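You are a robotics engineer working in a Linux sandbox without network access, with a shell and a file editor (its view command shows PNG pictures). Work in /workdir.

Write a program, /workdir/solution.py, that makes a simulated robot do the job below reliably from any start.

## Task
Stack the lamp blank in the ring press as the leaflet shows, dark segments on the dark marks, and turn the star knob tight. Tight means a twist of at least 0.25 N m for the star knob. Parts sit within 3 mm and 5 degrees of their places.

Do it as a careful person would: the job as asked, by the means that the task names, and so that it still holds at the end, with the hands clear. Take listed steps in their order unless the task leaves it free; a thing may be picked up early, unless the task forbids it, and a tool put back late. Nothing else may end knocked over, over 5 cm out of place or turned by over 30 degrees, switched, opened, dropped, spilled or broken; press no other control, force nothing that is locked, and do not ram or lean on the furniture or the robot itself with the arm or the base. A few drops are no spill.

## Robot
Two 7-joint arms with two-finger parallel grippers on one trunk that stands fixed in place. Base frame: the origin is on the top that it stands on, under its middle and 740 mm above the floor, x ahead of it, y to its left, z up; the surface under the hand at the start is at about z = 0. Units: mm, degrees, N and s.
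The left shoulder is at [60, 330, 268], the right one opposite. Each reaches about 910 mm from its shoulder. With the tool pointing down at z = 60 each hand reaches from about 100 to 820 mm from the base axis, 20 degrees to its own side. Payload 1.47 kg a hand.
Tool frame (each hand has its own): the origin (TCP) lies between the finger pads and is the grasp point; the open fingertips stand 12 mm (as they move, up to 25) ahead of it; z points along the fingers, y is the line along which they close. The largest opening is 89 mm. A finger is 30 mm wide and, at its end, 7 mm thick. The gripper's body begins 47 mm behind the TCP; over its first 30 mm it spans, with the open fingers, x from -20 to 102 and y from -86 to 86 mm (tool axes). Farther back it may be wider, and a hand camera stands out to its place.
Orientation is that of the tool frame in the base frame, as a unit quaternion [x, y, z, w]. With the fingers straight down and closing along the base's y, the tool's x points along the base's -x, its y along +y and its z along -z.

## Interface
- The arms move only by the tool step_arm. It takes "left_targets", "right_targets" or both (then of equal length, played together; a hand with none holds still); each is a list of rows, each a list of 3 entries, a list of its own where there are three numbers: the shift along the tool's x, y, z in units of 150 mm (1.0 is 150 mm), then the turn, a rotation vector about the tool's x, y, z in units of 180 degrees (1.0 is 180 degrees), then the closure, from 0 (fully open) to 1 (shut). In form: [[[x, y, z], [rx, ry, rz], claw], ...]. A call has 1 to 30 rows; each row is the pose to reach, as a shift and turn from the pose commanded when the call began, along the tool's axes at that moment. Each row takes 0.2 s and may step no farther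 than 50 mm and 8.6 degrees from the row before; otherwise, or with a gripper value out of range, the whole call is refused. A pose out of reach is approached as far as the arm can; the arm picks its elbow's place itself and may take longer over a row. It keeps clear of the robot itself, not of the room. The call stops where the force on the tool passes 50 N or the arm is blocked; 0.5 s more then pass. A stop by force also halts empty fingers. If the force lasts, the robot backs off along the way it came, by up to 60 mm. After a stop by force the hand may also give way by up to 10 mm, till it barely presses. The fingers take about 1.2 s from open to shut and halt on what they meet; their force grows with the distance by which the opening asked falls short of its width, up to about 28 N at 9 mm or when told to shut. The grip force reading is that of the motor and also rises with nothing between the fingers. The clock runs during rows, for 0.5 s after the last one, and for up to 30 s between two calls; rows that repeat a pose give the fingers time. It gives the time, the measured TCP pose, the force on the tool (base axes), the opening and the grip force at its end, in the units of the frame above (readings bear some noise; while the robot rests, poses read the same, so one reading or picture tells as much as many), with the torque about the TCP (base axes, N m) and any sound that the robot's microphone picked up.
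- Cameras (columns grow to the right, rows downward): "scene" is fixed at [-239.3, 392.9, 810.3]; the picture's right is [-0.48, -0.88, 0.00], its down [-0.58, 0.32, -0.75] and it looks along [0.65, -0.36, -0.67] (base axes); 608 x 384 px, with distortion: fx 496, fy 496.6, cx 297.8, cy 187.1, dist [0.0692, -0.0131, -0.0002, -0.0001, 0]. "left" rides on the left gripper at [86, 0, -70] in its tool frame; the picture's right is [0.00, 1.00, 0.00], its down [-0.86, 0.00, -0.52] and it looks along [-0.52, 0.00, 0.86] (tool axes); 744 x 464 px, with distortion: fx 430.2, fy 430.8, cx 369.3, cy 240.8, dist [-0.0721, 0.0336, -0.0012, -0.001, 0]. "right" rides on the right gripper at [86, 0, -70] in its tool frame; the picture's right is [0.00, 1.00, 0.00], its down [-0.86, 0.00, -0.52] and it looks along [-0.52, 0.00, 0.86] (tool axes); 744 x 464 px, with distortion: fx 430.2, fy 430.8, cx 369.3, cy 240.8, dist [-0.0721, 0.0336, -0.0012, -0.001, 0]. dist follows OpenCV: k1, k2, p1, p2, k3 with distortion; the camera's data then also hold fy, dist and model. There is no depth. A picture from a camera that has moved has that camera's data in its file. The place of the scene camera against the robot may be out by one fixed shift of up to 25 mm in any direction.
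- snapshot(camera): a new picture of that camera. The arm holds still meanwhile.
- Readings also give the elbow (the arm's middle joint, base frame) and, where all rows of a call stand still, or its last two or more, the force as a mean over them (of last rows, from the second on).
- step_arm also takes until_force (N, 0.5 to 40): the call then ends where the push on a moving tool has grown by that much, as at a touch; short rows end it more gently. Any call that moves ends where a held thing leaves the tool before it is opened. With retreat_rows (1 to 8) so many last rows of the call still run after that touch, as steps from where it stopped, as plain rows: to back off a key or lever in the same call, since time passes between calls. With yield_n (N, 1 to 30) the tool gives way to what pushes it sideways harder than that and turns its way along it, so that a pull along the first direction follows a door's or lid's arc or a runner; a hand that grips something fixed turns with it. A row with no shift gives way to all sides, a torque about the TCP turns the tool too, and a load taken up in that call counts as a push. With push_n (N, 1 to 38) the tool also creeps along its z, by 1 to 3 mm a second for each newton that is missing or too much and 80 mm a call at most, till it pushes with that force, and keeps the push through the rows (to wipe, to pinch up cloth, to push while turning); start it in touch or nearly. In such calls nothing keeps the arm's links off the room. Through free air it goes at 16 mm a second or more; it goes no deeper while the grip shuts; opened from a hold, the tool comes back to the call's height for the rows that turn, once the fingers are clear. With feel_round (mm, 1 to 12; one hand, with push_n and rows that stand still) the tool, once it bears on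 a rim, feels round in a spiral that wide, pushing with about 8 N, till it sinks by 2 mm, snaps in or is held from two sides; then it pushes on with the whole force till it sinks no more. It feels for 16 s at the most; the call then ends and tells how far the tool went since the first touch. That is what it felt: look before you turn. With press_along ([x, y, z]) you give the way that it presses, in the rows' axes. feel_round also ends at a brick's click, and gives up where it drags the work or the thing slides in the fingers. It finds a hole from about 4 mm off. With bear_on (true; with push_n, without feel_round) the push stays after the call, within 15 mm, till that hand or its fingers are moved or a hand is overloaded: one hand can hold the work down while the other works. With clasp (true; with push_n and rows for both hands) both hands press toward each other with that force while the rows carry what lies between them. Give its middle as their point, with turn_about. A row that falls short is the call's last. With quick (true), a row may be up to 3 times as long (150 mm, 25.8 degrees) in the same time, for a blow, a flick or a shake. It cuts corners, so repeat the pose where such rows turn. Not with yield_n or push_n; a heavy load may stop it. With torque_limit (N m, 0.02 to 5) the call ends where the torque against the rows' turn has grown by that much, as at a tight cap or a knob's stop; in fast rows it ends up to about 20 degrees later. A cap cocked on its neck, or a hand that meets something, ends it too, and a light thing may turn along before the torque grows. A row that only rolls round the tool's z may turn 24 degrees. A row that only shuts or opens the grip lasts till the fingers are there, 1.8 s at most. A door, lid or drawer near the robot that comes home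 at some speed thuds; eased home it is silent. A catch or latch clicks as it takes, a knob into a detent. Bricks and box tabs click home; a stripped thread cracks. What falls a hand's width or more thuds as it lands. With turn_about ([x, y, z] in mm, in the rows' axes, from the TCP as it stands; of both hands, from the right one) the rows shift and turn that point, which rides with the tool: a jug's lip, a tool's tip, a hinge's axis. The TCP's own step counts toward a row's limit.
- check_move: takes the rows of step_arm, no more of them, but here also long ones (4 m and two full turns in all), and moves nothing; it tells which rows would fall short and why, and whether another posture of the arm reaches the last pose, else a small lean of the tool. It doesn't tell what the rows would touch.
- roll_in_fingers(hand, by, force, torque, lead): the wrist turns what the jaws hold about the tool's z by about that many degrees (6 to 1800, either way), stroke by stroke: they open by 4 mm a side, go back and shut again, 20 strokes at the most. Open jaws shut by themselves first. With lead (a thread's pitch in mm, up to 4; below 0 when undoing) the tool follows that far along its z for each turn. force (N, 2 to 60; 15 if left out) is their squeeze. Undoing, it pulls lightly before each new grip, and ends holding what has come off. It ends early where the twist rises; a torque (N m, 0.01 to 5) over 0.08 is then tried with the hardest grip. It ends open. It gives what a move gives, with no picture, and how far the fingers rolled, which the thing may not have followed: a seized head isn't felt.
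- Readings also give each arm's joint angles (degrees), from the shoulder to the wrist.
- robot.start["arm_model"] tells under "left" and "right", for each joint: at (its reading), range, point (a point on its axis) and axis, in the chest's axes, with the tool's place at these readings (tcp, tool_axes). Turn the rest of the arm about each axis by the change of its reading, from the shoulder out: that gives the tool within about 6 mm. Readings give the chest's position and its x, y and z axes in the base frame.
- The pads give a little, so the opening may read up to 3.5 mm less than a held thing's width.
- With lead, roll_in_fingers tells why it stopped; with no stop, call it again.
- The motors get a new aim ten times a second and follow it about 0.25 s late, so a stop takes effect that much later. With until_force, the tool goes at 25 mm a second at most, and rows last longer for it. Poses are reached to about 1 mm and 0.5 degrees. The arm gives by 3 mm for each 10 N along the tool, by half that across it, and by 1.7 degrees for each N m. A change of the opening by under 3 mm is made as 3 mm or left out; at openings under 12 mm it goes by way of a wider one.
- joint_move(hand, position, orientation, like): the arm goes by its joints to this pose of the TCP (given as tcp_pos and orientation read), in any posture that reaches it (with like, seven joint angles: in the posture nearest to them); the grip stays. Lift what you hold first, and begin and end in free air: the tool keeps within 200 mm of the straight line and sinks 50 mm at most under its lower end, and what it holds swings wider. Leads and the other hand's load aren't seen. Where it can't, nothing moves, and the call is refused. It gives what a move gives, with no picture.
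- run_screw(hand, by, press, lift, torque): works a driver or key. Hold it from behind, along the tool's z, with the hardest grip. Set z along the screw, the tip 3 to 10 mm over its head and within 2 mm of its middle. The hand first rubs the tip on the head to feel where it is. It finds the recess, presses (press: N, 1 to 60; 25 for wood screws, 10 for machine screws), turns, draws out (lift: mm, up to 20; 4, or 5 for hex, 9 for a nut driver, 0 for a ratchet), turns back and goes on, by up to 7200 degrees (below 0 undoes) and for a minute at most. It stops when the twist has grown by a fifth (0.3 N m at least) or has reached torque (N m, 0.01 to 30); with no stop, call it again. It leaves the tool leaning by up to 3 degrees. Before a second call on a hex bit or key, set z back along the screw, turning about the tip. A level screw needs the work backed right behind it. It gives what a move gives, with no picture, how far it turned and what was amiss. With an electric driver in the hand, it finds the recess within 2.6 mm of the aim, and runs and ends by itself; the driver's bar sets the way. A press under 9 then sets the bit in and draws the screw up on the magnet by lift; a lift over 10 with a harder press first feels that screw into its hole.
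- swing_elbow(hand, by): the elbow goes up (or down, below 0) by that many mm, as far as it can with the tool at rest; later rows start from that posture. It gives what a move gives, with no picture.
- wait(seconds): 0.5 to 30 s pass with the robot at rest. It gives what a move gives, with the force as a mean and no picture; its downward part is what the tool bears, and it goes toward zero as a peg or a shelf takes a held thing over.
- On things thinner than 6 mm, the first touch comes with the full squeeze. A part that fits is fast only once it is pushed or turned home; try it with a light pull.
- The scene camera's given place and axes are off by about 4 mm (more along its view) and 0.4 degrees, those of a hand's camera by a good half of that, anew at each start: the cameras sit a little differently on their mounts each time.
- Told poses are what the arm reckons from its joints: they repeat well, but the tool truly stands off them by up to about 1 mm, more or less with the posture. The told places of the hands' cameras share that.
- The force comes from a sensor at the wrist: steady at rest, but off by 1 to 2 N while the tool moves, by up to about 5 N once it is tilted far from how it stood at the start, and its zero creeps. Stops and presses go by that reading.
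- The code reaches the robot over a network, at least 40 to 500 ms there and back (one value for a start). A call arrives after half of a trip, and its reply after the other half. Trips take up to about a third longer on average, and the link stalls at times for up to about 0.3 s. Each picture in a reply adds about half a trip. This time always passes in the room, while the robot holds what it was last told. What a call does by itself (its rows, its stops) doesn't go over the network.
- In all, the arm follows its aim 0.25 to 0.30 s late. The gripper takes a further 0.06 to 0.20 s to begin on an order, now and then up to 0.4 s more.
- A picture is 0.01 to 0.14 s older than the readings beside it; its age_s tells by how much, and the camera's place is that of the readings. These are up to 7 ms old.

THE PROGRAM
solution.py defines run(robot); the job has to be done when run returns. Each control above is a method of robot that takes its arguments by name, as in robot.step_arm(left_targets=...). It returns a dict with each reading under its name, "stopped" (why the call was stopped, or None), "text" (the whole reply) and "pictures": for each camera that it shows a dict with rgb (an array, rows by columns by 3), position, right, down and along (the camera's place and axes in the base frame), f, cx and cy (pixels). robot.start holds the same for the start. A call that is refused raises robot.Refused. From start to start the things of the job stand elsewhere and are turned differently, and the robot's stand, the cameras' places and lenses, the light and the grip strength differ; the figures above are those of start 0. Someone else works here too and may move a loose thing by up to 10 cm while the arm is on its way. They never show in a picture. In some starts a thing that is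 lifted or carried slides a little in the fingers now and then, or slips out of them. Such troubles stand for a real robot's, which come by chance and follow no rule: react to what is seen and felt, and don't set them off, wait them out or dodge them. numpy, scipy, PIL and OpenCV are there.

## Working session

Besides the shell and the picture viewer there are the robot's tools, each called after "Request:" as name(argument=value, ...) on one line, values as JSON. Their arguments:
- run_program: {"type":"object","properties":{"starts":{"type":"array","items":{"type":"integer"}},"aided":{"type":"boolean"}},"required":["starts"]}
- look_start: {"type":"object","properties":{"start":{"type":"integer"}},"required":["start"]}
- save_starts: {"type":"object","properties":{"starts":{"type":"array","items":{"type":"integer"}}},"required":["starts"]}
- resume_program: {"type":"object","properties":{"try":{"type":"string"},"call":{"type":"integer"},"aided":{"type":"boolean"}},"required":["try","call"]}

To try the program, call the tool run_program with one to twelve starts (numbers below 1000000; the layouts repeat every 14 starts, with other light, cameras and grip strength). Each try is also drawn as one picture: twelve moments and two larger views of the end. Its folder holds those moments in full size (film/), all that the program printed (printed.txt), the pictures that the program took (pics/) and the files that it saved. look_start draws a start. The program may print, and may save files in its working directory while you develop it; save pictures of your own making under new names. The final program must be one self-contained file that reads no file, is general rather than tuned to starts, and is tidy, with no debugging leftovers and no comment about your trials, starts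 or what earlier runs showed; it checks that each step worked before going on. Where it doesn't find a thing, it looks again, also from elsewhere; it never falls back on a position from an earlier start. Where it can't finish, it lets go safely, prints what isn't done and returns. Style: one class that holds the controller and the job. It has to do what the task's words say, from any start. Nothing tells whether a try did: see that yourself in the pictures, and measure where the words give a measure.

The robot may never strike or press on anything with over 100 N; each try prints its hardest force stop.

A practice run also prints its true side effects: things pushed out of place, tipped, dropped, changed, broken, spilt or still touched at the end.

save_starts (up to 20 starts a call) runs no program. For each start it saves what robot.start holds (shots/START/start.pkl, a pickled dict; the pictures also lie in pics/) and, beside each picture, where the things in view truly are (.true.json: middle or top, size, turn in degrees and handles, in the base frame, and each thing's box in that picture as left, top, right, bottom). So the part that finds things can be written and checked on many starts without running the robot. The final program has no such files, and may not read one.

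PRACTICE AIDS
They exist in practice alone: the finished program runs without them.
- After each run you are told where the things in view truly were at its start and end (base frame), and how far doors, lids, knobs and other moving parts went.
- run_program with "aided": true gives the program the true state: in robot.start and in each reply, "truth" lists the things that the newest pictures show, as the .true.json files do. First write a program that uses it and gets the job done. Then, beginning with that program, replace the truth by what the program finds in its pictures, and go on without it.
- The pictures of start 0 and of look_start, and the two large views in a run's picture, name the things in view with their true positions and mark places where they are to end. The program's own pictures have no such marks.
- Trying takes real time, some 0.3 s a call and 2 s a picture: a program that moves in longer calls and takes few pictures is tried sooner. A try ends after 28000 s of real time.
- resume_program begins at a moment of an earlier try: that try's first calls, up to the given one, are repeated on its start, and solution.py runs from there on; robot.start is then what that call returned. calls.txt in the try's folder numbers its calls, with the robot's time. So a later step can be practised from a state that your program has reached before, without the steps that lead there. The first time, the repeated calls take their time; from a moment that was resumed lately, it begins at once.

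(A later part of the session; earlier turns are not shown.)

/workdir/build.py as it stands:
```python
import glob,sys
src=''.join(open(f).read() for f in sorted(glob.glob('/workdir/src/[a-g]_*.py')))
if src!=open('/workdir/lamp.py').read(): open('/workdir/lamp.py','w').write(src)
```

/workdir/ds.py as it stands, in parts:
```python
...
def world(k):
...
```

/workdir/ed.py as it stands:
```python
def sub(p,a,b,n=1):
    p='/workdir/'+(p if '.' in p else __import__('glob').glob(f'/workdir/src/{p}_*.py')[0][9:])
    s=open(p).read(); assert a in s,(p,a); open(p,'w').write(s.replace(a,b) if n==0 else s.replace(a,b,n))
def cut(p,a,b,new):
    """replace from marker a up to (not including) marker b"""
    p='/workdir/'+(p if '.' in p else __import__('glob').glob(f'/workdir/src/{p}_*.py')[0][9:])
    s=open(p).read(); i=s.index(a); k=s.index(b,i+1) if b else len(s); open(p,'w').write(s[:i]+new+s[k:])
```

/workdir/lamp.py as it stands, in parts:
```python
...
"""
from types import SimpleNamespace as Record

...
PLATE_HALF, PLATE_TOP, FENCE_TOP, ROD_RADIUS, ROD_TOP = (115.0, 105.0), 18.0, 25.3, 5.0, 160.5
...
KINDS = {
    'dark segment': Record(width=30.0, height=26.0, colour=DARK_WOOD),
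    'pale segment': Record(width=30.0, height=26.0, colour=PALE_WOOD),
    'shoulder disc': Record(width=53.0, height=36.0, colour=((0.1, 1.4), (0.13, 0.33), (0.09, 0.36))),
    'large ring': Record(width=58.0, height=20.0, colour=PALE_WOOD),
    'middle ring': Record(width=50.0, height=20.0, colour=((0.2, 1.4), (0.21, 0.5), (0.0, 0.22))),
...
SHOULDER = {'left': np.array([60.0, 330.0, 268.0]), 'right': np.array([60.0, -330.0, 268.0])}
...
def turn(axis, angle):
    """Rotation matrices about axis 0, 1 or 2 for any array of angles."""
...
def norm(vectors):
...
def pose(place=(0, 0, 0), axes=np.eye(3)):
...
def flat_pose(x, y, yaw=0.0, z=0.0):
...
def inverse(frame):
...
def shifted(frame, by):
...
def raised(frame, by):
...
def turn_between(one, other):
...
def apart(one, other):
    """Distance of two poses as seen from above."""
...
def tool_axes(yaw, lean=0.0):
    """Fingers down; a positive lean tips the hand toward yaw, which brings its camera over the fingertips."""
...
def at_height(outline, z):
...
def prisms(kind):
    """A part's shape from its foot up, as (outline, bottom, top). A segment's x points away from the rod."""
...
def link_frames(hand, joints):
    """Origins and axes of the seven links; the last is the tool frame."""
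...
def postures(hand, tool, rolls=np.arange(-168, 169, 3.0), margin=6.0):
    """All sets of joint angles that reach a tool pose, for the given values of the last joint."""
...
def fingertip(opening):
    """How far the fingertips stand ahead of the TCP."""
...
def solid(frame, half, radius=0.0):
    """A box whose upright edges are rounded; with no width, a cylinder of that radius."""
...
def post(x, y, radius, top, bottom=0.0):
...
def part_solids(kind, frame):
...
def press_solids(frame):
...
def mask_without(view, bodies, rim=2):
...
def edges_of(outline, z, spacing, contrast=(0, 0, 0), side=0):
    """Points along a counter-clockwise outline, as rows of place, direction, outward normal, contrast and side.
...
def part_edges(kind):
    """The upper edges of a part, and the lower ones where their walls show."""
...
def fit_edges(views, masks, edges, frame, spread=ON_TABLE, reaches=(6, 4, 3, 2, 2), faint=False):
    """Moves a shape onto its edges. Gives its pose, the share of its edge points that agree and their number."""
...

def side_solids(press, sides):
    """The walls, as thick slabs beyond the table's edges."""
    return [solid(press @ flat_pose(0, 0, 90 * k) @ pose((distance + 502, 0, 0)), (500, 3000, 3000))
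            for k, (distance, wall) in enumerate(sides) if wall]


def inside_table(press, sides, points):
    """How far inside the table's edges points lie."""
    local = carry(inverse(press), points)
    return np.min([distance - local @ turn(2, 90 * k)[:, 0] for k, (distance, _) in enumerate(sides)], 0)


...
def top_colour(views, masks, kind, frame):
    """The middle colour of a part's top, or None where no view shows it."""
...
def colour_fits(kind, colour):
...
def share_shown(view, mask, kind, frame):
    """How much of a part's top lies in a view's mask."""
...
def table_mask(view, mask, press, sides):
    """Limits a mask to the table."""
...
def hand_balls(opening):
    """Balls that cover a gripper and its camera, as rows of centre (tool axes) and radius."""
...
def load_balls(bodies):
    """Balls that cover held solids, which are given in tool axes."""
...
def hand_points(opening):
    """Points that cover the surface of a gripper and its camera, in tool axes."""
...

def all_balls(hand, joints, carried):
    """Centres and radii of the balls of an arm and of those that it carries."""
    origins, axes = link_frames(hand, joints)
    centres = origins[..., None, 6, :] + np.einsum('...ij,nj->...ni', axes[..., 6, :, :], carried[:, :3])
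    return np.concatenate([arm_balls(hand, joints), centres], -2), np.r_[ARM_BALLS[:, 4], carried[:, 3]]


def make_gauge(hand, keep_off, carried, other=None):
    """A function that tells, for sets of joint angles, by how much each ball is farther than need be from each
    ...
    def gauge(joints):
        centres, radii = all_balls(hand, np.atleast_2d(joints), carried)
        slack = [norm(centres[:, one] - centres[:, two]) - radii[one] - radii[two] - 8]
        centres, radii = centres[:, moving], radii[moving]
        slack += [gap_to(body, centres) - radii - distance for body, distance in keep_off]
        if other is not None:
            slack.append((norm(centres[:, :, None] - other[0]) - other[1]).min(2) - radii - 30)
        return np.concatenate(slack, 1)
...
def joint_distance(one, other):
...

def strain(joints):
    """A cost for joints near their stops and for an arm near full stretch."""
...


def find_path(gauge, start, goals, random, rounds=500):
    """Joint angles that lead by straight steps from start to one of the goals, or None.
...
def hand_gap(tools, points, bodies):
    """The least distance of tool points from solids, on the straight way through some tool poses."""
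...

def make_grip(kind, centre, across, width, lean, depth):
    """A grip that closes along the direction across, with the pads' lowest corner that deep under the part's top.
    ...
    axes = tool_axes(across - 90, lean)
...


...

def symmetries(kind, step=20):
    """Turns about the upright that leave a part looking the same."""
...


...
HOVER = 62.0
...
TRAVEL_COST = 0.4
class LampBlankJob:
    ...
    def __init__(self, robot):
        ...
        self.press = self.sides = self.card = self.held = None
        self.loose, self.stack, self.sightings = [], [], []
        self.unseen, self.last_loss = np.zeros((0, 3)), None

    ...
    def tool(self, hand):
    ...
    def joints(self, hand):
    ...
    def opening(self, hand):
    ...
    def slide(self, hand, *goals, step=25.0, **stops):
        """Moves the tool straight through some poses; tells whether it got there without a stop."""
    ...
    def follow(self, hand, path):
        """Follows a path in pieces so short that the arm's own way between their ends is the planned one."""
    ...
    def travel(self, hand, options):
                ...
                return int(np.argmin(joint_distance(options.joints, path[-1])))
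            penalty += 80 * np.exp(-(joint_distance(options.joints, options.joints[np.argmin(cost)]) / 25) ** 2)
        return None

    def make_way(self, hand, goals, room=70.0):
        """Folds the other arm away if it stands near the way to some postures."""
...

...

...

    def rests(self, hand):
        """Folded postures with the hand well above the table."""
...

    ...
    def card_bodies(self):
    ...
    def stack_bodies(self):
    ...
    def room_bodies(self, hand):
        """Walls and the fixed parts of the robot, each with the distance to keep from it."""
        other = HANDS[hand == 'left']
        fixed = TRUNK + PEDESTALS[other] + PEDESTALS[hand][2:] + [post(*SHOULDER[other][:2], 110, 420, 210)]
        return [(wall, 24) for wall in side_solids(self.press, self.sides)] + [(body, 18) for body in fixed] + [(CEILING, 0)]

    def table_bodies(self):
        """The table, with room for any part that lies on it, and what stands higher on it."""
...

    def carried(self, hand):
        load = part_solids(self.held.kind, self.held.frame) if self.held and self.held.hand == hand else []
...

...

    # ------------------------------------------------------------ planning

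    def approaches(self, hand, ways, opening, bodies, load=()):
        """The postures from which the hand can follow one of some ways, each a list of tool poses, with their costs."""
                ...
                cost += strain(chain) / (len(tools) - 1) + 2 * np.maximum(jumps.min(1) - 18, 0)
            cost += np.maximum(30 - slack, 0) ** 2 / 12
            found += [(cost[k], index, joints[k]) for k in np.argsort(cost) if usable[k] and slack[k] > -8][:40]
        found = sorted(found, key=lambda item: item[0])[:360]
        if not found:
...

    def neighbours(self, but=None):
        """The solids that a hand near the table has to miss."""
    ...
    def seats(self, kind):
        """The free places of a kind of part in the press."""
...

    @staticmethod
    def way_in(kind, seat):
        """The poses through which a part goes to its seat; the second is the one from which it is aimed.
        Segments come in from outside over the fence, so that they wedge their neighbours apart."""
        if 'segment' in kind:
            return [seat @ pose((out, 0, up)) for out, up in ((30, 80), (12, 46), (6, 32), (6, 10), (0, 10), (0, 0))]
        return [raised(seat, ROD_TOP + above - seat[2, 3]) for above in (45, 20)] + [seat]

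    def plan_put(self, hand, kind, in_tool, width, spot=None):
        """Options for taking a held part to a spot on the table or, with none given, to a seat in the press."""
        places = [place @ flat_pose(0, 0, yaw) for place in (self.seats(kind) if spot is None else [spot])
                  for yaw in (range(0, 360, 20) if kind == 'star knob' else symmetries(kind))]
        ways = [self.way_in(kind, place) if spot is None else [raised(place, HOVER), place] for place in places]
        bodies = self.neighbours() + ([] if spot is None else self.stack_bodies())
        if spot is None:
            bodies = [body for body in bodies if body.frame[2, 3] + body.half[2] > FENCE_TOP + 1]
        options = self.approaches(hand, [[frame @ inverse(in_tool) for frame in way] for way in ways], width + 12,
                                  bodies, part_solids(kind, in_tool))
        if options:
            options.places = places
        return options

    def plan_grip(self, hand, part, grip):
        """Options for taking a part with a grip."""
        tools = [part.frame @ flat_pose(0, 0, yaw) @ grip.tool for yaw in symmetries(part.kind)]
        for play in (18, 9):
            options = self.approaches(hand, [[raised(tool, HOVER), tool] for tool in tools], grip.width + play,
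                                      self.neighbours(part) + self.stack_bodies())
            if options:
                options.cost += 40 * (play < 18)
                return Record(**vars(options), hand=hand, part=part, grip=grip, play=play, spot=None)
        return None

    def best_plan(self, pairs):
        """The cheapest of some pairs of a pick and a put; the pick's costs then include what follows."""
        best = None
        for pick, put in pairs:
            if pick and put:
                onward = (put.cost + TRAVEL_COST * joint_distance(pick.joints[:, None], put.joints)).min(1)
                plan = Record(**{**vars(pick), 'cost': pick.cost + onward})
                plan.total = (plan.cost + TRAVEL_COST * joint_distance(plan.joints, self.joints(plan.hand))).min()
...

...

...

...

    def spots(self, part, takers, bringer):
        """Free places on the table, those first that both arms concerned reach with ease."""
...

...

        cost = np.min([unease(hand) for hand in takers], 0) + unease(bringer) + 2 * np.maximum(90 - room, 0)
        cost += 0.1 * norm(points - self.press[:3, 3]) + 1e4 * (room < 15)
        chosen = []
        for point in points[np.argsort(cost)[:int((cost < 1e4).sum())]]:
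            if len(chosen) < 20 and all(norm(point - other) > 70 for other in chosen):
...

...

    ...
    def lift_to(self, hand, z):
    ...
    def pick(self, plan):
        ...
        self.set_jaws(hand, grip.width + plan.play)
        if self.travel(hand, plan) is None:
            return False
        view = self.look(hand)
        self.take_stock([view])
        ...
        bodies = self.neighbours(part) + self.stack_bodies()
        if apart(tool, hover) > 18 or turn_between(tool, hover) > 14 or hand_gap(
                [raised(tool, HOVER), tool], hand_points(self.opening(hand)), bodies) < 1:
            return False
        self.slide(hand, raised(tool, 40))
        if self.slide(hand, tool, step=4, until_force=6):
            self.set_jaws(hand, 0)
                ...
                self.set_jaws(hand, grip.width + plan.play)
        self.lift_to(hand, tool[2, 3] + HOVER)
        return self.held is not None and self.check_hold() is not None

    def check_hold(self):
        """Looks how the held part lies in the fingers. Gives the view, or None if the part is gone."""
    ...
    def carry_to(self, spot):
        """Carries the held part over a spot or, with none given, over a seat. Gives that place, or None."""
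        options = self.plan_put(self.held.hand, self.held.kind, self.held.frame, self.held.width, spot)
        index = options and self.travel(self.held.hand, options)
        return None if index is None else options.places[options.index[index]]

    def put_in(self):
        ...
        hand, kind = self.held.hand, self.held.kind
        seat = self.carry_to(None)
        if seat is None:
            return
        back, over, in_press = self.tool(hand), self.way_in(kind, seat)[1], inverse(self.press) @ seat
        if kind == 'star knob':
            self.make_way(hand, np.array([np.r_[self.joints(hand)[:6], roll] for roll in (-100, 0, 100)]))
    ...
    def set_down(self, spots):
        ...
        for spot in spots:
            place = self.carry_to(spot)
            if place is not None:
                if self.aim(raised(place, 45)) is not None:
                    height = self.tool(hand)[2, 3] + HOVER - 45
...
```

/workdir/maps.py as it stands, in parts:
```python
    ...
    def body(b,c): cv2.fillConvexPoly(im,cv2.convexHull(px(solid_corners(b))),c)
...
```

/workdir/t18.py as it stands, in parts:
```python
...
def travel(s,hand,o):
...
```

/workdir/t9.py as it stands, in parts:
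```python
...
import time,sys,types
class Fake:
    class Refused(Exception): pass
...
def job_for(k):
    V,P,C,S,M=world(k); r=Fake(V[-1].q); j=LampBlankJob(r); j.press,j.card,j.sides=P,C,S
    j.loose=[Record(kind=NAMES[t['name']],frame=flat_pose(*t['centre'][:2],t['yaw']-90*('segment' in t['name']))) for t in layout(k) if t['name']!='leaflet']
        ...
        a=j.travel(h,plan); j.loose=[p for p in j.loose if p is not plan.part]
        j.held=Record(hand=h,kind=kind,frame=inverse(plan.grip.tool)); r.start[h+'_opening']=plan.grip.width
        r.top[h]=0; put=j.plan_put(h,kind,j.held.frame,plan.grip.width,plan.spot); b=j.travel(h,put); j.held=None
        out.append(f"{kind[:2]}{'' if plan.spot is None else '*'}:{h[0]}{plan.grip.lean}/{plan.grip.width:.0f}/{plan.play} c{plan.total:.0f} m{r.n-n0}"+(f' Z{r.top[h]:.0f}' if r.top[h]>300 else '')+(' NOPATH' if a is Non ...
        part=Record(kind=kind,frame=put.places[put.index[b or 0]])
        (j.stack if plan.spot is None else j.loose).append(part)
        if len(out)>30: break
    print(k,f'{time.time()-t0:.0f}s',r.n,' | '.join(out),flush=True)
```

```bash
cd /workdir && cp -r src /tmp/src_ctx5 && cat > /tmp/e1.py <<'EOF'
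from ed import *
cut('e','def make_grip(','def symmetries(','''def make_grip(kind, centre, across, width, lean, depth, short=False):
    """A grip that closes along the direction across, with the pads' lowest corner that deep under the part's top.
    Its tool pose is in the part's frame. The middle of what the pads cover lies at centre; in a short grip only their
    front reaches it. Its doubt is a cost for all that makes it less sure."""
    axes, usual = tool_axes(across - 90, lean), min(KINDS[kind].height - 1.8, 15.5)
    x, back = np.meshgrid(np.linspace(-15, 15, 31), np.arange(41.0))
    pad = np.c_[x.ravel(), 0 * x.ravel(), fingertip(width) - back.ravel()] @ axes.T
    lowest = pad[pad[:, 2].argmin()]
    covered = pad[pad[:, 2] < lowest[2] + depth]
    middle = lowest - 3 * turn(2, across - 90)[:, 0] if short else (covered.min(0) + covered.max(0)) / 2
    doubt = 1.5 * abs(lean - 36) * (kind != 'star knob' or lean != 0) + 40 * (width > KINDS[kind].width) + 30 * short
    return Record(tool=pose((*(centre - middle[:2]), KINDS[kind].height - depth - lowest[2]), axes), width=width,
                  lean=lean, doubt=doubt + 9 * max(usual - depth, 0))


def fitting_grips(kind):
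    """The grips with which a part can be put in the press; the hand leans so that it passes the rod."""
    size, middle = KINDS[kind], np.zeros(2)
    if 'segment' in kind:
        return [make_grip(kind, middle, across, size.width, lean, 15.5) for across in (0, 180) for lean in (36, 45, 53)]
    if kind == 'star knob':
        return [make_grip(kind, middle, 30, size.width, 0, 16)]
    return [make_grip(kind, middle, 0, size.width, lean, min(size.height - 1.8, 17)) for lean in (41, 50)]


def fetching_grips(kind):
    """All grips that can move a part about the table, the surest first."""
    size = KINDS[kind]
    holds = [(np.zeros(2), across, size.width) for across in ((30, 0) if kind == 'star knob' else (0,))]
    if 'segment' in kind:
        holds = [(np.array(centre), across + half_turn, width) for half_turn in (0, 180) for centre, across, width in
                 (((0, 0), 0, 30), ((4, 4.6), 67.5, 57.4), ((4, -4.6), 112.5, 57.4), ((13, 0), 90, 62))]
    depths = {min(size.height - 1.8, depth) for depth in (17 if kind == 'shoulder disc' else 20, 13, 7)}
    grips = [make_grip(kind, *hold, lean, depth, short) for hold in holds for lean in (-25, 0, 20, 38, 48, 56, 63)
             for depth in depths for short in (False, True)[:1 + (lean > 30 and depth > 7)]]
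    return sorted(grips, key=lambda grip: grip.doubt)


''')
sub('e','''def all_balls(''','''def part_points(kind):
    return np.vstack([edges_of(outline, z, 6)[:, :3] for outline, bottom, top in prisms(kind) for z in (bottom, top)]
                     + [at_height(outline, top) for outline, _, top in prisms(kind)])


def all_balls(''')
sub('e','''(norm(centres[:, :, None] - other[0]) - other[1]).min(2) - radii - 30)''','''(norm(centres[:, :, None] - other[0][3:]) - other[1][3:]).min(2) - radii - 28)''')
sub('e','''def strain(''','''def nearness(one, other):
    """1 for the same posture, falling to 0 for quite different ones."""
    return np.exp(-(joint_distance(one, other) / 28) ** 2)


def strain(''')
cut('d','def side_solids(','def inside_table(','''def side_solids(press, sides):
    """Thick slabs beyond the table's edges: the walls, and where there is none, room for low furniture."""
    return [solid(press @ flat_pose(0, 0, 90 * k) @ pose((distance + (502 if wall else 600), 0, 0)),
                  (500, 3000, 3000 if wall else 100)) for k, (distance, wall) in enumerate(sides)]


''')
sub('f','''self.loose, self.stack, self.sightings = [], [], []''','''self.loose, self.stack, self.sightings, self.mishaps = [], [], [], []''')
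sub('f','''            penalty += 80 * np.exp(-(joint_distance(options.joints, options.joints[np.argmin(cost)]) / 25) ** 2)
''','''            self.mishaps.append((hand, options.joints[np.argmin(cost)]))
            penalty += 80 * nearness(options.joints, options.joints[np.argmin(cost)])
''')
cut('f','    def make_way(','    def rests(','''    def make_way(self, hand, goals):
        """Folds the other arm away if it stands near the way to some postures."""
        other = HANDS[hand == 'left']
        ways = np.vstack([np.linspace(self.joints(hand), goal, 6) for goal in goals])
        centres, radii = all_balls(hand, ways, self.carried(hand))

        def room_left(joints):
            its_centres, its_radii = all_balls(other, joints, self.carried(other))
            return ((norm(centres[:, :, None] - its_centres) - radii[:, None]).min((0, 1)) - its_radii)[4:]

        def crowding(joints):
            room = room_left(joints)
            return 3 * np.maximum(160 - room[7:].min(), 0) + 6 * np.maximum(70 - room[:7].min(), 0)

        if (room_left(self.joints(other)) < np.where(np.arange(len(room_left(self.joints(other)))) < 7, 45, 70)).any():
            rests = self.rests(other)
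            cost = rests.cost + np.array([crowding(joints) for joints in rests.joints])
            if cost.min() < crowding(self.joints(other)) - 20:
                cost += TRAVEL_COST * joint_distance(rests.joints, self.joints(other))
                gauge = self.gauge(other)
                for index in np.argsort(cost)[:4]:
                    path = find_path(gauge, self.joints(other), rests.joints[index:index + 1], self.random, 250)
                    if path is not None and self.follow(other, path):
                        break

''')
sub('f','''        if (room_left(self.joints(other)) < np.where(np.arange(len(room_left(self.joints(other)))) < 7, 45, 70)).any():
''','''        now = room_left(self.joints(other))
        if now[7:].min() < 70 or now[:7].min() < 45:
''')
sub('f','[post(*SHOULDER[other][:2], 110, 420, 210)]','[post(*SHOULDER[other][:2], 66, 340, 210)]')
cut('f','    def carried(','    # ------------------------------------------------------------ planning','''    def carried(self, hand, held=None):
        held = held or self.held
        if held and held.hand == hand:
            return np.vstack([hand_balls(held.width), load_balls(part_solids(held.kind, held.frame))])
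        return hand_balls(self.opening(hand))

    def gauge(self, hand, planned=None):
        """The gauge for an arm as things stand or, for a planned load, with the other arm out of the way.
        A load also has to stay low, over the table and fairly upright."""
        other, held = HANDS[hand == 'left'], planned or self.held
        gauge = make_gauge(hand, self.room_bodies(hand) + self.table_bodies(), self.carried(hand, held),
                           None if planned else all_balls(other, self.joints(other), self.carried(other)))

        def loaded(joints):
            origins, axes = link_frames(hand, np.atleast_2d(joints))
            return np.c_[gauge(joints), 340 - origins[:, 6, 2], inside_table(self.press, self.sides, origins[:, 6]),
                         300 * (axes[:, 6, 2] @ held.frame[:3, 2] - 0.6)]
        return loaded if held and held.hand == hand else gauge

''')
sub('f','''            cost += np.maximum(30 - slack, 0) ** 2 / 12
''','''            cost += np.maximum(30 - slack, 0) ** 2 / 12
            cost += sum(60 * nearness(joints, shunned) for whose, shunned in self.mishaps if whose == hand)
''')
cut('f','    @staticmethod\n    def way_in(','    def spots(','''    @staticmethod
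    def ways_in(kind, seat):
        """Lists of poses through which a part can go to its seat; it is aimed from the second.
        Segments come in from outside over the fence, so that they wedge their neighbours apart."""
        if 'segment' in kind:
            return [[seat @ pose((out, 0, up)) for out, up in ((start, 80), (6, 46), (6, 10), (0, 10), (0, 0))]
                    for start in (28, 8)]
        return [[raised(seat, ROD_TOP + above - seat[2, 3]) for above in (45, 20)] + [seat]]

    def plan_put(self, hand, kind, in_tool, width, spot=None):
        """Options for taking a held part to a spot on the table or, with none given, to a seat in the press."""
        places = [place @ flat_pose(0, 0, yaw) for place in (self.seats(kind) if spot is None else [spot])
                  for yaw in (range(0, 360, 20) if kind == 'star knob' else symmetries(kind))]
        if spot is None:
            ways = [way for place in places for way in self.ways_in(kind, place)]
            bodies = [body for body in self.neighbours() if body.frame[2, 3] + body.half[2] > FENCE_TOP + 1]
        else:
            ways, bodies = [[raised(place, HOVER), place] for place in places], self.neighbours() + self.stack_bodies()
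        options = self.approaches(hand, [[frame @ inverse(in_tool) for frame in way] for way in ways], width + 12,
                                  bodies, part_solids(kind, in_tool))
        return options and Record(**vars(options), ways=ways)

    def plan_grip(self, hand, part, grip):
        """Options for taking a part with a grip, from straight above if there is room, else along the fingers."""
        tools = [part.frame @ flat_pose(0, 0, yaw) @ grip.tool for yaw in symmetries(part.kind)]
        tools = [tool for tool in tools if len(postures(hand, tool))]
        bodies, points = self.neighbours(part) + self.stack_bodies(), part_points(part.kind)
        least = min(hand_gap([part.frame], points, bodies) - 0.5, 5)
        for play, slant in ((18, 0), (9, 0), (18, 1), (9, 1)) if tools else ():
            aways = [np.array([*(slant * -tool[:2, 2] * HOVER), HOVER]) for tool in tools]
            ways = [[shifted(tool, away), tool] for tool, away in zip(tools, aways)
                    if hand_gap([part.frame, shifted(part.frame, away)], points, bodies) > least]
            options = self.approaches(hand, ways, grip.width + play, bodies)
            if options:
                options.cost += 40 * (play < 18) + 20 * slant + grip.doubt
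                return Record(**vars(options), ways=ways, hand=hand, part=part, grip=grip, play=play, spot=None)
        return None

    def best_plan(self, pairs, limit=np.inf):
        """The cheapest of some pairs of a pick and a put that have a free way between them and cost less than limit.
        The pick's costs then include what follows."""
        choices = [Record(pick=pick, put=put, first=TRAVEL_COST * joint_distance(pick.joints, self.joints(pick.hand))[:, None],
                          cost=pick.cost[:, None] + put.cost + TRAVEL_COST * joint_distance(pick.joints[:, None], put.joints))
                   for pick, put in pairs if pick and put]
        for _ in range(6 * bool(choices)):
            choice = min(choices, key=lambda choice: (choice.first + choice.cost).min())
            pick, put, totals = choice.pick, choice.put, choice.first + choice.cost
            i, j = np.unravel_index(totals.argmin(), totals.shape)
            if totals[i, j] > limit:
                break
            load = Record(hand=pick.hand, kind=pick.part.kind, frame=inverse(pick.grip.tool), width=pick.grip.width)
            path = find_path(self.gauge(pick.hand, load), pick.joints[i], put.joints[j:j + 1], self.random, 150)
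            like_pick = nearness(pick.joints, pick.joints[i])
            if path is not None:
                return Record(**{**vars(pick), 'cost': choice.cost.min(1) + 200 * (like_pick < 0.2)}, total=totals[i, j])
            choice.cost += 400 * np.outer(like_pick, nearness(put.joints, put.joints[j])) ** 0.25
        return None

    def plan_transfer(self, parts):
        """How to bring one of some like parts into the press: straight or, where that is awkward, by way of a spot
        where it is gripped anew."""
        kind = parts[0].kind
        puts = [(hand, grip, self.plan_put(hand, kind, inverse(grip.tool), grip.width))
                for hand in HANDS for grip in fitting_grips(kind)]
        puts = [entry for entry in puts if entry[2]]
        if not puts:
            return None
        best = self.best_plan((self.plan_grip(hand, part, grip), put) for part in parts for hand, grip, put in puts)
        least = min(put.cost.min() + grip.doubt for _, grip, put in puts)
        for part in parts:
            if best is None or best.total > least + 190:
                best = self.plan_fetch(part, puts, least, np.inf if best is None else best.total - 30) or best
        return best

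    def plan_fetch(self, part, puts, least, limit):
        """A plan that takes a part to a spot from which it goes into the press at not much over the least cost."""
        picks = (self.plan_grip(hand, part, grip) for grip in fetching_grips(part.kind) for hand in HANDS)
        picks = sorted(islice(filter(None, picks), 12), key=lambda pick: pick.cost.min())[:5]
        if not picks or picks[0].cost.min() + least > limit:
            return None
        others, self.loose, plan = self.loose, [other for other in self.loose if other is not part], None
        for k, spot in enumerate(self.spots(part, {hand for hand, _, _ in puts}, picks[0].hand)):
            there = Record(kind=part.kind, frame=spot)
            onward = self.best_plan(((self.plan_grip(hand, there, grip), put) for hand, grip, put in puts), least + 130 + 2 * k)
            plan = onward and self.best_plan(((pick, self.plan_put(pick.hand, part.kind, inverse(pick.grip.tool),
                                                                   pick.grip.width, spot)) for pick in picks))
            if plan:
                plan.spot, plan.total = spot, plan.total + onward.cost.min()
                break
        self.loose = others
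        return plan if plan and plan.total < limit else None

''')
sub('f','''        cost += 0.1 * norm(points - self.press[:3, 3]) + 1e4 * (room < 15)
''','''        cost += 0.1 * norm(points - self.press[:3, 3]) + 1e4 * (room < 15)
        cost += 30 * (norm(points[:, None] - self.unseen) < size + 30).sum(1)
''')
sub('a','from types import','from itertools import islice\nfrom types import')
sub('g','''        if self.travel(hand, plan) is None:
            return False
        view''','''        index = self.travel(hand, plan)
        if index is None:
            return False
        away = np.subtract(*plan.ways[plan.index[index]])[:3, 3]
        view''')
sub('g','''        if apart(tool, hover) > 18 or turn_between(tool, hover) > 14 or hand_gap(
                [raised(tool, HOVER), tool], hand_points(self.opening(hand)), bodies) < 1:
            return False
        self.slide(hand, raised(tool, 40))
''','''        if apart(shifted(tool, away), hover) > 18 or turn_between(tool, hover) > 14 or hand_gap(
                [hover, shifted(tool, 0.65 * away), tool], hand_points(self.opening(hand)), bodies) < 1:
            return False
        posture = self.joints(hand)
        self.slide(hand, shifted(tool, 0.65 * away))
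''')
sub('g','''        self.lift_to(hand, tool[2, 3] + HOVER)
        return self.held is not None and self.check_hold() is not None
''','''        self.slide(hand, shifted(tool, away), step=12)
        if self.held is None:
            self.mishaps.append((hand, posture))
        return self.held is not None and self.check_hold() is not None
''')
sub('g','''        """Carries the held part over a spot or, with none given, over a seat. Gives that place, or None."""''','''        """Carries the held part over a spot or, with none given, over a seat. Gives its way down from there, or None."""''')
sub('g','options.places[options.index[index]]','options.ways[options.index[index]]')
sub('g','''        seat = self.carry_to(None)
        if seat is None:
            return
        back, over, in_press = self.tool(hand), self.way_in(kind, seat)[1], inverse(self.press) @ seat
''','''        way = self.carry_to(None)
        if way is None:
            return
        back, over, seat, in_press = self.tool(hand), way[1], way[-1], inverse(self.press) @ way[-1]
''')
sub('g','''            place = self.carry_to(spot)
            if place is not None:
''','''            way = self.carry_to(spot)
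            if way is not None:
                place = way[-1]
''')
sub('t9.py','''part=Record(kind=kind,frame=put.places[put.index[b or 0]])''','''part=Record(kind=kind,frame=put.ways[put.index[b or 0]][-1]); j.mishaps=[]''')
sub('t9.py','''{plan.grip.width:.0f}/{plan.play} c''','''{plan.grip.width:.0f}{'/9' if plan.play<18 else ''}{'' if plan.grip.doubt<30 else ' d%.0f'%plan.grip.doubt} c''')
sub('t9.py','''print(k,f'{time.time()-t0:.0f}s',r.n,' | '.join(out),flush=True)''','''print(k,f'{time.time()-t0:.0f}s',r.n,' | '.join(o for o in out if V or '*' in o or 'Z' in o or 'NOP' in o or 'FAIL' in o or o[-1]=='s' or int(o.split(' c')[1].split()[0])>150),flush=True)''')
sub('t9.py','class Fake:',"V=os.environ.get('V')\nclass Fake:")
sub('t9.py','V,P,C,S,M=world(k); r=Fake(V[-1].q)','Vw,P,C,S,M=world(k); r=Fake(Vw[-1].q)')
EOF
python3 /tmp/e1.py 2>&1 || PYTHONPATH=/workdir python3 /tmp/e1.py; python3 build.py
cat > all9.sh <<'EOF'
export OMP_NUM_THREADS=1
python3 t9.py 1 3 5 7 9 11 13 > /tmp/a.txt 2>&1 &
python3 t9.py 0 2 4 6 8 10 12 > /tmp/b.txt 2>&1; wait; cat /tmp/a.txt /tmp/b.txt
EOF
timeout 575 bash all9.sh
```

```text
Traceback (most recent call last):
  File "/workdir/t9.py", line 33, in <module>
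    r.top[h]=0; put=j.plan_put(h,kind,j.held.frame,plan.grip.width,plan.spot); b=j.travel(h,put); j.held=None
                                                                                 ~~~~~~~~^^^^^^^
  File "/workdir/lamp.py", line 1165, in travel
    self.make_way(hand, options.joints[best[:1]])
    ~~~~~~~~~~~~~^^^^^^^^^^^^^^^^^^^^^^^^^^^^^^^^
  File "/workdir/lamp.py", line 1179, in make_way
    centres, radii = all_balls(hand, ways, self.carried(hand))
                                           ~~~~~~~~~~~~^^^^^^
  File "/workdir/lamp.py", line 1234, in carried
    return np.vstack([hand_balls(held.width), load_balls(part_solids(held.kind, held.frame))])
                                 ^^^^^^^^^^
AttributeError: 'types.SimpleNamespace' object has no attribute 'width'
Traceback (most recent call last):
  File "/workdir/t9.py", line 33, in <module>
    r.top[h]=0; put=j.plan_put(h,kind,j.held.frame,plan.grip.width,plan.spot); b=j.travel(h,put); j.held=None
                                                                                 ~~~~~~~~^^^^^^^
  File "/workdir/lamp.py", line 1165, in travel
    self.make_way(hand, options.joints[best[:1]])
    ~~~~~~~~~~~~~^^^^^^^^^^^^^^^^^^^^^^^^^^^^^^^^
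  File "/workdir/lamp.py", line 1179, in make_way
    centres, radii = all_balls(hand, ways, self.carried(hand))
                                           ~~~~~~~~~~~~^^^^^^
  File "/workdir/lamp.py", line 1234, in carried
    return np.vstack([hand_balls(held.width), load_balls(part_solids(held.kind, held.frame))])
                                 ^^^^^^^^^^
AttributeError: 'types.SimpleNamespace' object has no attribute 'width'
```

```bash
cd /workdir && sed -i 's/frame=inverse(plan.grip.tool)); r.start/frame=inverse(plan.grip.tool),width=plan.grip.width); r.start/' t9.py; timeout 575 bash all9.sh
```

```text
1 91s 179 da*:r0/30 d54 c219 m12 NOPATH | pa*:r38/30 c176 m6 | pa*:l38/57 d43 c291 m9 | pa:r36/30 c208 m17 | st:r0/56 c137 m9 Z312
3 42s 109 pa*:r20/30 c151 m8
5 40s 120 pa*:l38/57 d43 c149 m3
7 43s 92 da*:r38/57 d43 c232 m17 6s | st*:r38/56 c58 m3 5s
9 34s 105 da*:l38/57 d43 c137 m5 | st*:l56/56 d30 c158 m9
11 54s 129 da*:l56/57 d100 c329 m12 | pa:r36/30/9 c233 m17 | st*:r38/56 c88 m11
13 35s 95 pa*:l38/62 d43 c138 m14 | st*:l38/56 c75 m5
0 46s 107 da*:l38/62 d43 c128 m5 | da*:l38/57 d43 c168 m11 | pa*:l38/57 d43 c212 m9 5s
2 102s 168 da:l36/30 c180 m9 | pa*:l38/30 c169 m14 10s | pa*:r38/30 c90 m5 40s | pa*:l38/30 c335 m7 | pa:r36/30 c202 m20
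4 55s 138 da*:l56/57 d70 c207 m7 | st*:r38/56 c99 m5
6 35s 104 st:l0/56 c170 m10
8 36s 130 da:l36/30 c160 m13 | pa*:l48/62 d58 c172 m14 | pa*:l38/57 d43 c356 m14 | pa:l53/30 c218 m6
10 47s 117 da*:l38/62 d43 c152 m9
12 28s 87 
```

```bash
cd /workdir
V=1 OMP_NUM_THREADS=1 python3 t18.py 1 | cut -c1-900
```

```text
NOPATH right  [-150.   -5.    0.  115.    0.   70. -120.] 118.43003371235073 451 other [ 30.  -5.   0. 115.   0.  70. -63.]
   goal [-145.  -23. -119.  126.  -28.   46.   69.] 95.0 [118. 125. 129. 129. 113.  73.   8. -53. -48. -42. -40. -17.] [ 451  451  451  451  578  546  546  546  548  548 1045 1039]
   goal [-136.  -18. -130.  126.  -20.   44.   63.] 94.0 [118. 121. 121. 118. 111.  81.  19. -42. -56. -46. -32. -17.] [ 451  451  451  451  451  546  546  546  546  548 1045 1039]
1 85s 179 da:l36/30 c66 m7 | da:l36/30 c80 m11 | da:l36/30 c148 m13 | da*:r0/30 d54 c219 m12 NOPATH | da:l36/30 c130 m22 | pa:r36/30 c102 m17 | pa:r36/30 c91 m10 | pa*:r38/30 c176 m6 | pa:l36/30 c90 m13 | pa*:l38/57 d43 c291 m9 | pa:r36/30 c208 m17 | sh:l41/53 c60 m12 | la:l41/58 c53 m4 | mi:r41/50 c84 m9 | sm:r41/42 c52 m4 | wa:r41/36 c42 m4 | st:r0/56 c137 m9 Z312
```

```bash
cd /workdir && cat > /tmp/e2.py <<'EOF'
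from ed import *
cut('f','        ways = np.vstack([np.linspace(self.joints(hand), goal, 6)','            if cost.min() < crowding','''        centres, radii = all_balls(hand, np.linspace(self.joints(hand), goals, 6), self.carried(hand))

        def room_left(joints):
            """The room beside the other arm's outer links along the way, and beside its shoulder at the end."""
            its_centres, its_radii = all_balls(other, joints, self.carried(other))
            room = (norm(centres[..., None, :] - its_centres) - radii[:, None]).min((1, 2)) - its_radii
            return np.r_[room[:, 11:].min(), room[-1, 4:11].min()]

        def crowding(joints):
            return np.maximum((160, 80) - room_left(joints), 0) @ (3, 8)

        if (room_left(self.joints(other)) < (70, 40)).any():
            rests = self.rests(other)
            cost = rests.cost + np.array([crowding(joints) for joints in rests.joints])
''')
EOF
PYTHONPATH=. python3 /tmp/e2.py; V=1 OMP_NUM_THREADS=1 python3 t18.py 1 | cut -c1-900
```

```text
1 67s 158 da:l36/30 c66 m7 | da:l36/30 c80 m8 | da:l36/30 c144 m11 | da*:r0/30 d54 c219 m28 | da:l36/30 c124 m20 | pa:r36/30 c86 m11 | pa:r36/30 c92 m7 | pa*:r38/57 d43 c137 m5 4s | pa:r36/30 c65 m5 | pa:r53/30 c235 m12 | sh:l41/53 c59 m15 | la:l41/58 c52 m4 | mi:r41/50 c84 m8 | sm:r41/42 c53 m4 | wa:r41/36 c42 m4 | st:r0/56 c137 m9 Z312
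```

```bash
cd /workdir && python3 ev.py 024 | cut -c1-700; grep -n -B3 -A1 "forget" runs/024_start4/log.txt runs/024_start2/log.txt runs/024_start7/log.txt | grep -v "step_\|joint" | cut -c1-200; python3 lk.py 024_start4 373 384
```

```text
024_start0 s2#67 fetch; s3#110 fetch; s6#216 refused; s7#230 fetch; s8#280 slid(-2,3,-1deg); s11#357 feel[1.6,0.1,-41.0]; s13#400 feel[-0.3,-2.1,-3.2]; s13#462 END stack 14 real 729s
024_start2 s4#119 moved20.3:pale segment; s4#119 pick-FAIL; s5#171 forget:pale segment; s5#171 forget:pale segment; s5#171 pick-FAIL; s7#223 END stack 7 real 321s
024_start4 s0#25 near-13idx133; s3#87 fetch; s13#347 fetch; s13#373 forget:star knob; s13#373 forget:star knob; s13#373 pick-FAIL; s13#373 search; s13#384 forget:star knob; s13#384 forget:star knob; s13#384 pick-FAIL; s13#384 search; s13#409 feel[1.5,-1.0,-3.1]; s13#471 END stack 14 real 732s
024_start5 s0#15 near-16idx133; s2#76 refused; s3#101 refused; s3#102 refused; s7#194 fetch; s7#209 refused; s7#210 refused; s7#211 refused; s7#221 slid(-2,2,0deg); s7#251 refused; s7#252 refused; s7#253 refused; s7#253 travel-FAIL; s7#254 refused; s7#255 refused; s7#256 refused; s8#313 slid(0,3,-0deg); s9#349 feel[-1.1,-0.7,-1.6]; s9#351 feel[0.6,-0.2,-0.6]; s13#497 END stack 14 real 843s
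024_start7 s1#49 refused; s1#50 refused; s2#70 forget:dark segment; s3#96 search; s3#103 fetch; s13#343 fetch; s13#375 feel[1.4,-0.3,-2.9]; s13#439 END stack 14 real 666s
024_start9 s3#88 fetch; s3#111 hold?; s3#123 SOUND:STOP stopped in row 5 (left hand): the held thing left the tool; s3#124 pick-FAIL; s3#124 search; s4#166 feel[-0.4,1.6,-1.0]; s10#320 feel[-1.0,1.3,-0.4]; s13#367 END stack 13 real 565s
runs/024_start4/log.txt-607-  #373 look right by pick
runs/024_start4/log.txt-608- suspect[[240.  60.   0.] 170] -> None
runs/024_start4/log.txt:609: forget[star knob(240.0,60.0,0.0 y-160.0 t0.0)] -> None
runs/024_start4/log.txt-610- suspect[[240.  60.   0.] 170] -> None
runs/024_start4/log.txt:611: forget[star knob(240.0,60.0,0.0 y-160.0 t0.0)] -> None
runs/024_start4/log.txt-612- pick -> False [6s]
--
runs/024_start4/log.txt-630-  #384 look right by pick
runs/024_start4/log.txt-631- suspect[[240.9  60.2  -0. ] 170] -> None
runs/024_start4/log.txt:632: forget[star knob(240.9,60.2,-0.0 y20.1 t0.0)] -> None
runs/024_start4/log.txt-633- suspect[[240.9  60.2  -0. ] 170] -> None
runs/024_start4/log.txt:634: forget[star knob(240.9,60.2,-0.0 y20.1 t0.0)] -> None
runs/024_start4/log.txt-635- pick -> False [5s]
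--
runs/024_start2/log.txt-271-  #171 look left by pick
runs/024_start2/log.txt-272- suspect[[ 234.7 -117.7    0. ] 170] -> None
runs/024_start2/log.txt:273: forget[pale segment(234.7,-117.7,0.0 y50.3 t0.0)] -> None
runs/024_start2/log.txt-274-  upd middle ring(293.4,-35.6,-0.0 y-0.0 t0.0) by 0.9 true [293.0, -36.0, 10.0] yaw37 tilt0
runs/024_start2/log.txt-275-  upd washer(323.8,-109.6,0.0 y0.0 t0.0) by 1.2 true [324.0, -109.0, 5.0] yaw69 tilt0
runs/024_start2/log.txt-276-  new pale segment(201.3,-111.3,-0.0 y48.8 t0.0) true [202.0, -111.0, 13.0] yaw49 tilt0
runs/024_start2/log.txt-277- suspect[[ 234.7 -117.7    0. ] 170] -> None
runs/024_start2/log.txt:278: forget[pale segment(234.7,-117.7,0.0 y50.3 t0.0)] -> None
runs/024_start2/log.txt-279- pick -> False [11s]
--
runs/024_start7/log.txt-118-  #70 look right by pick
runs/024_start7/log.txt-119- suspect[[  28.  -226.5    0. ] 170] -> None
runs/024_start7/log.txt:120: forget[dark segment(28.0,-226.5,0.0 y-82.2 t0.0)] -> None
runs/024_start7/log.txt-121-  upd dark segment(189.6,-182.7,0.0 y-123.3 t0.0) by 0.2 true [190.0, -182.0, 13.0] yaw-123 tilt0
```

View /workdir/pics/a.png

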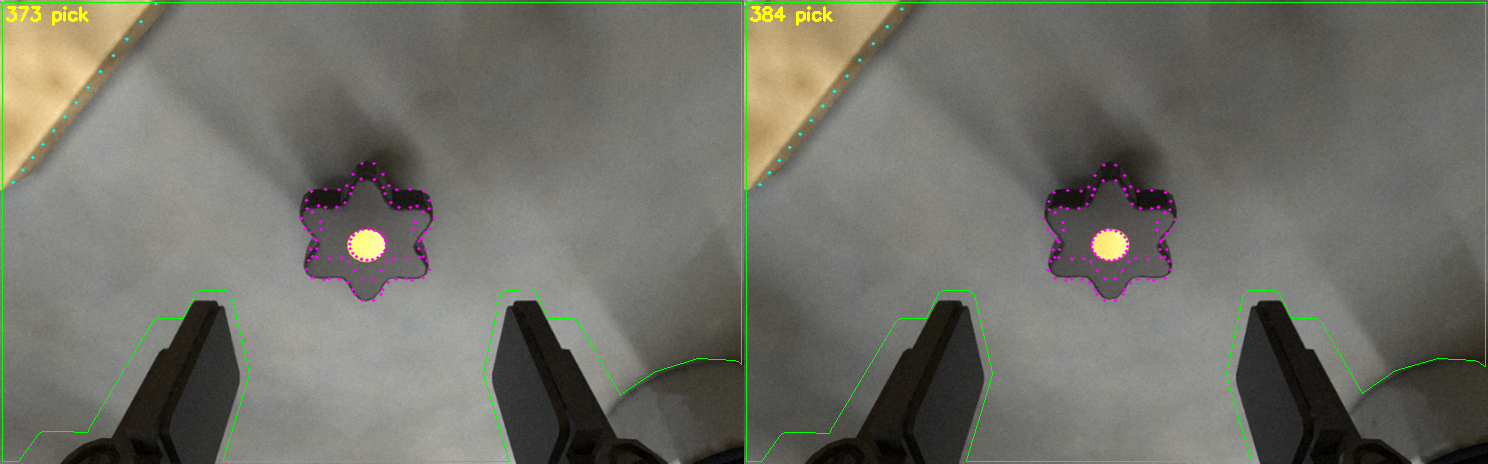

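```bash
cd /workdir && cat > t19.py <<'EOF'
from lk import *
import sys
# for all pick looks: fit share and colour of each loose part in view
rows={}
for run in sys.argv[1:]:
  for d in glob.glob(f'/workdir/runs/{run}*'):
    for f in sorted(glob.glob(d+'/looks/*.pkl')):
        n=int(os.path.basename(f)[:3])
        if pickle.load(open(f,'rb'))['caller'] not in('pick','search'): continue
        j,v=load(d,n); m=table_mask(v,mask_without(v,press_solids(j.press)+j.stack_bodies()+j.card_bodies(),3),j.press,j.sides)
        for p in j.loose:
            if share_shown(v,m,p.kind,p.frame)>0.8 and norm(v.frame[:3,3]-p.frame[:3,3])<450:
                fr,sh,c=fit_edges([v],[m],part_edges(p.kind),p.frame,reaches=(11,8,5,4,3,2,2)); col=top_colour([v],[m],p.kind,fr)
                if col is None: continue
                r,g,b=col; t=(col.mean(),(r-g)/(r+g+.08),(g-b)/(g+b+.08)); rows.setdefault(p.kind,[]).append((*t,sh))
                if not colour_fits(p.kind,col) or sh<0.58: print(d.split('/')[-1],n,p.kind,np.array(t),f'share {sh:.2f} d{norm(v.frame[:3,3]-p.frame[:3,3]):.0f}')
for k,r in rows.items(): r=np.array(r); print(k,len(r),r.min(0),r.max(0),KINDS[k].colour)
EOF
OMP_NUM_THREADS=1 python3 t19.py 024 015; python3 lk.py 024_start7 70
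```

```text
024_start4 373 star knob [ 0.82  0.01 -0.  ] share 0.62 d189
024_start4 384 star knob [ 0.74  0.01 -0.  ] share 0.64 d190
024_start7 70 dark segment [0.18 0.2  0.23] share 0.87 d259
024_start2 119 pale segment [0.88 0.   0.  ] share 0.10 d216
024_start2 171 pale segment [0.67 0.01 0.03] share 0.13 d214
015_start12 63 star knob [0.71 0.01 0.  ] share 0.63 d243
015_start6 81 dark segment [ 1.02 -0.    0.01] share 0.02 d211
dark segment 47 [ 0.18 -0.    0.01  0.02] [1.02 0.2  0.23 1.  ] ((0.1, 1.25), (0.065, 0.21), (0.02, 0.22))
star knob 126 [ 0.2   0.   -0.01  0.62] [0.82 0.05 0.06 0.99] ((0.0, 0.7), (-0.06, 0.1), (-0.06, 0.14))
pale segment 44 [0.67 0.   0.   0.1 ] [1.72 0.08 0.16 1.  ] ((0.7, 2.6), (-0.01, 0.1), (0.05, 0.26))
middle ring 16 [0.47 0.33 0.07 0.95] [0.84 0.41 0.14 1.  ] ((0.2, 1.4), (0.21, 0.5), (0.0, 0.22))
large ring 13 [0.98 0.04 0.1  0.93] [1.83 0.07 0.14 1.  ] ((0.7, 2.6), (-0.01, 0.1), (0.05, 0.26))
small ring 12 [0.45 0.1  0.07 0.91] [1.   0.14 0.11 1.  ] ((0.1, 1.25), (0.065, 0.21), (0.02, 0.22))
washer 15 [ 0.71 -0.   -0.03  0.94] [1.6  0.04 0.11 1.  ] ((0.3, 3.0), (-0.08, 0.08), (-0.08, 0.15))
```

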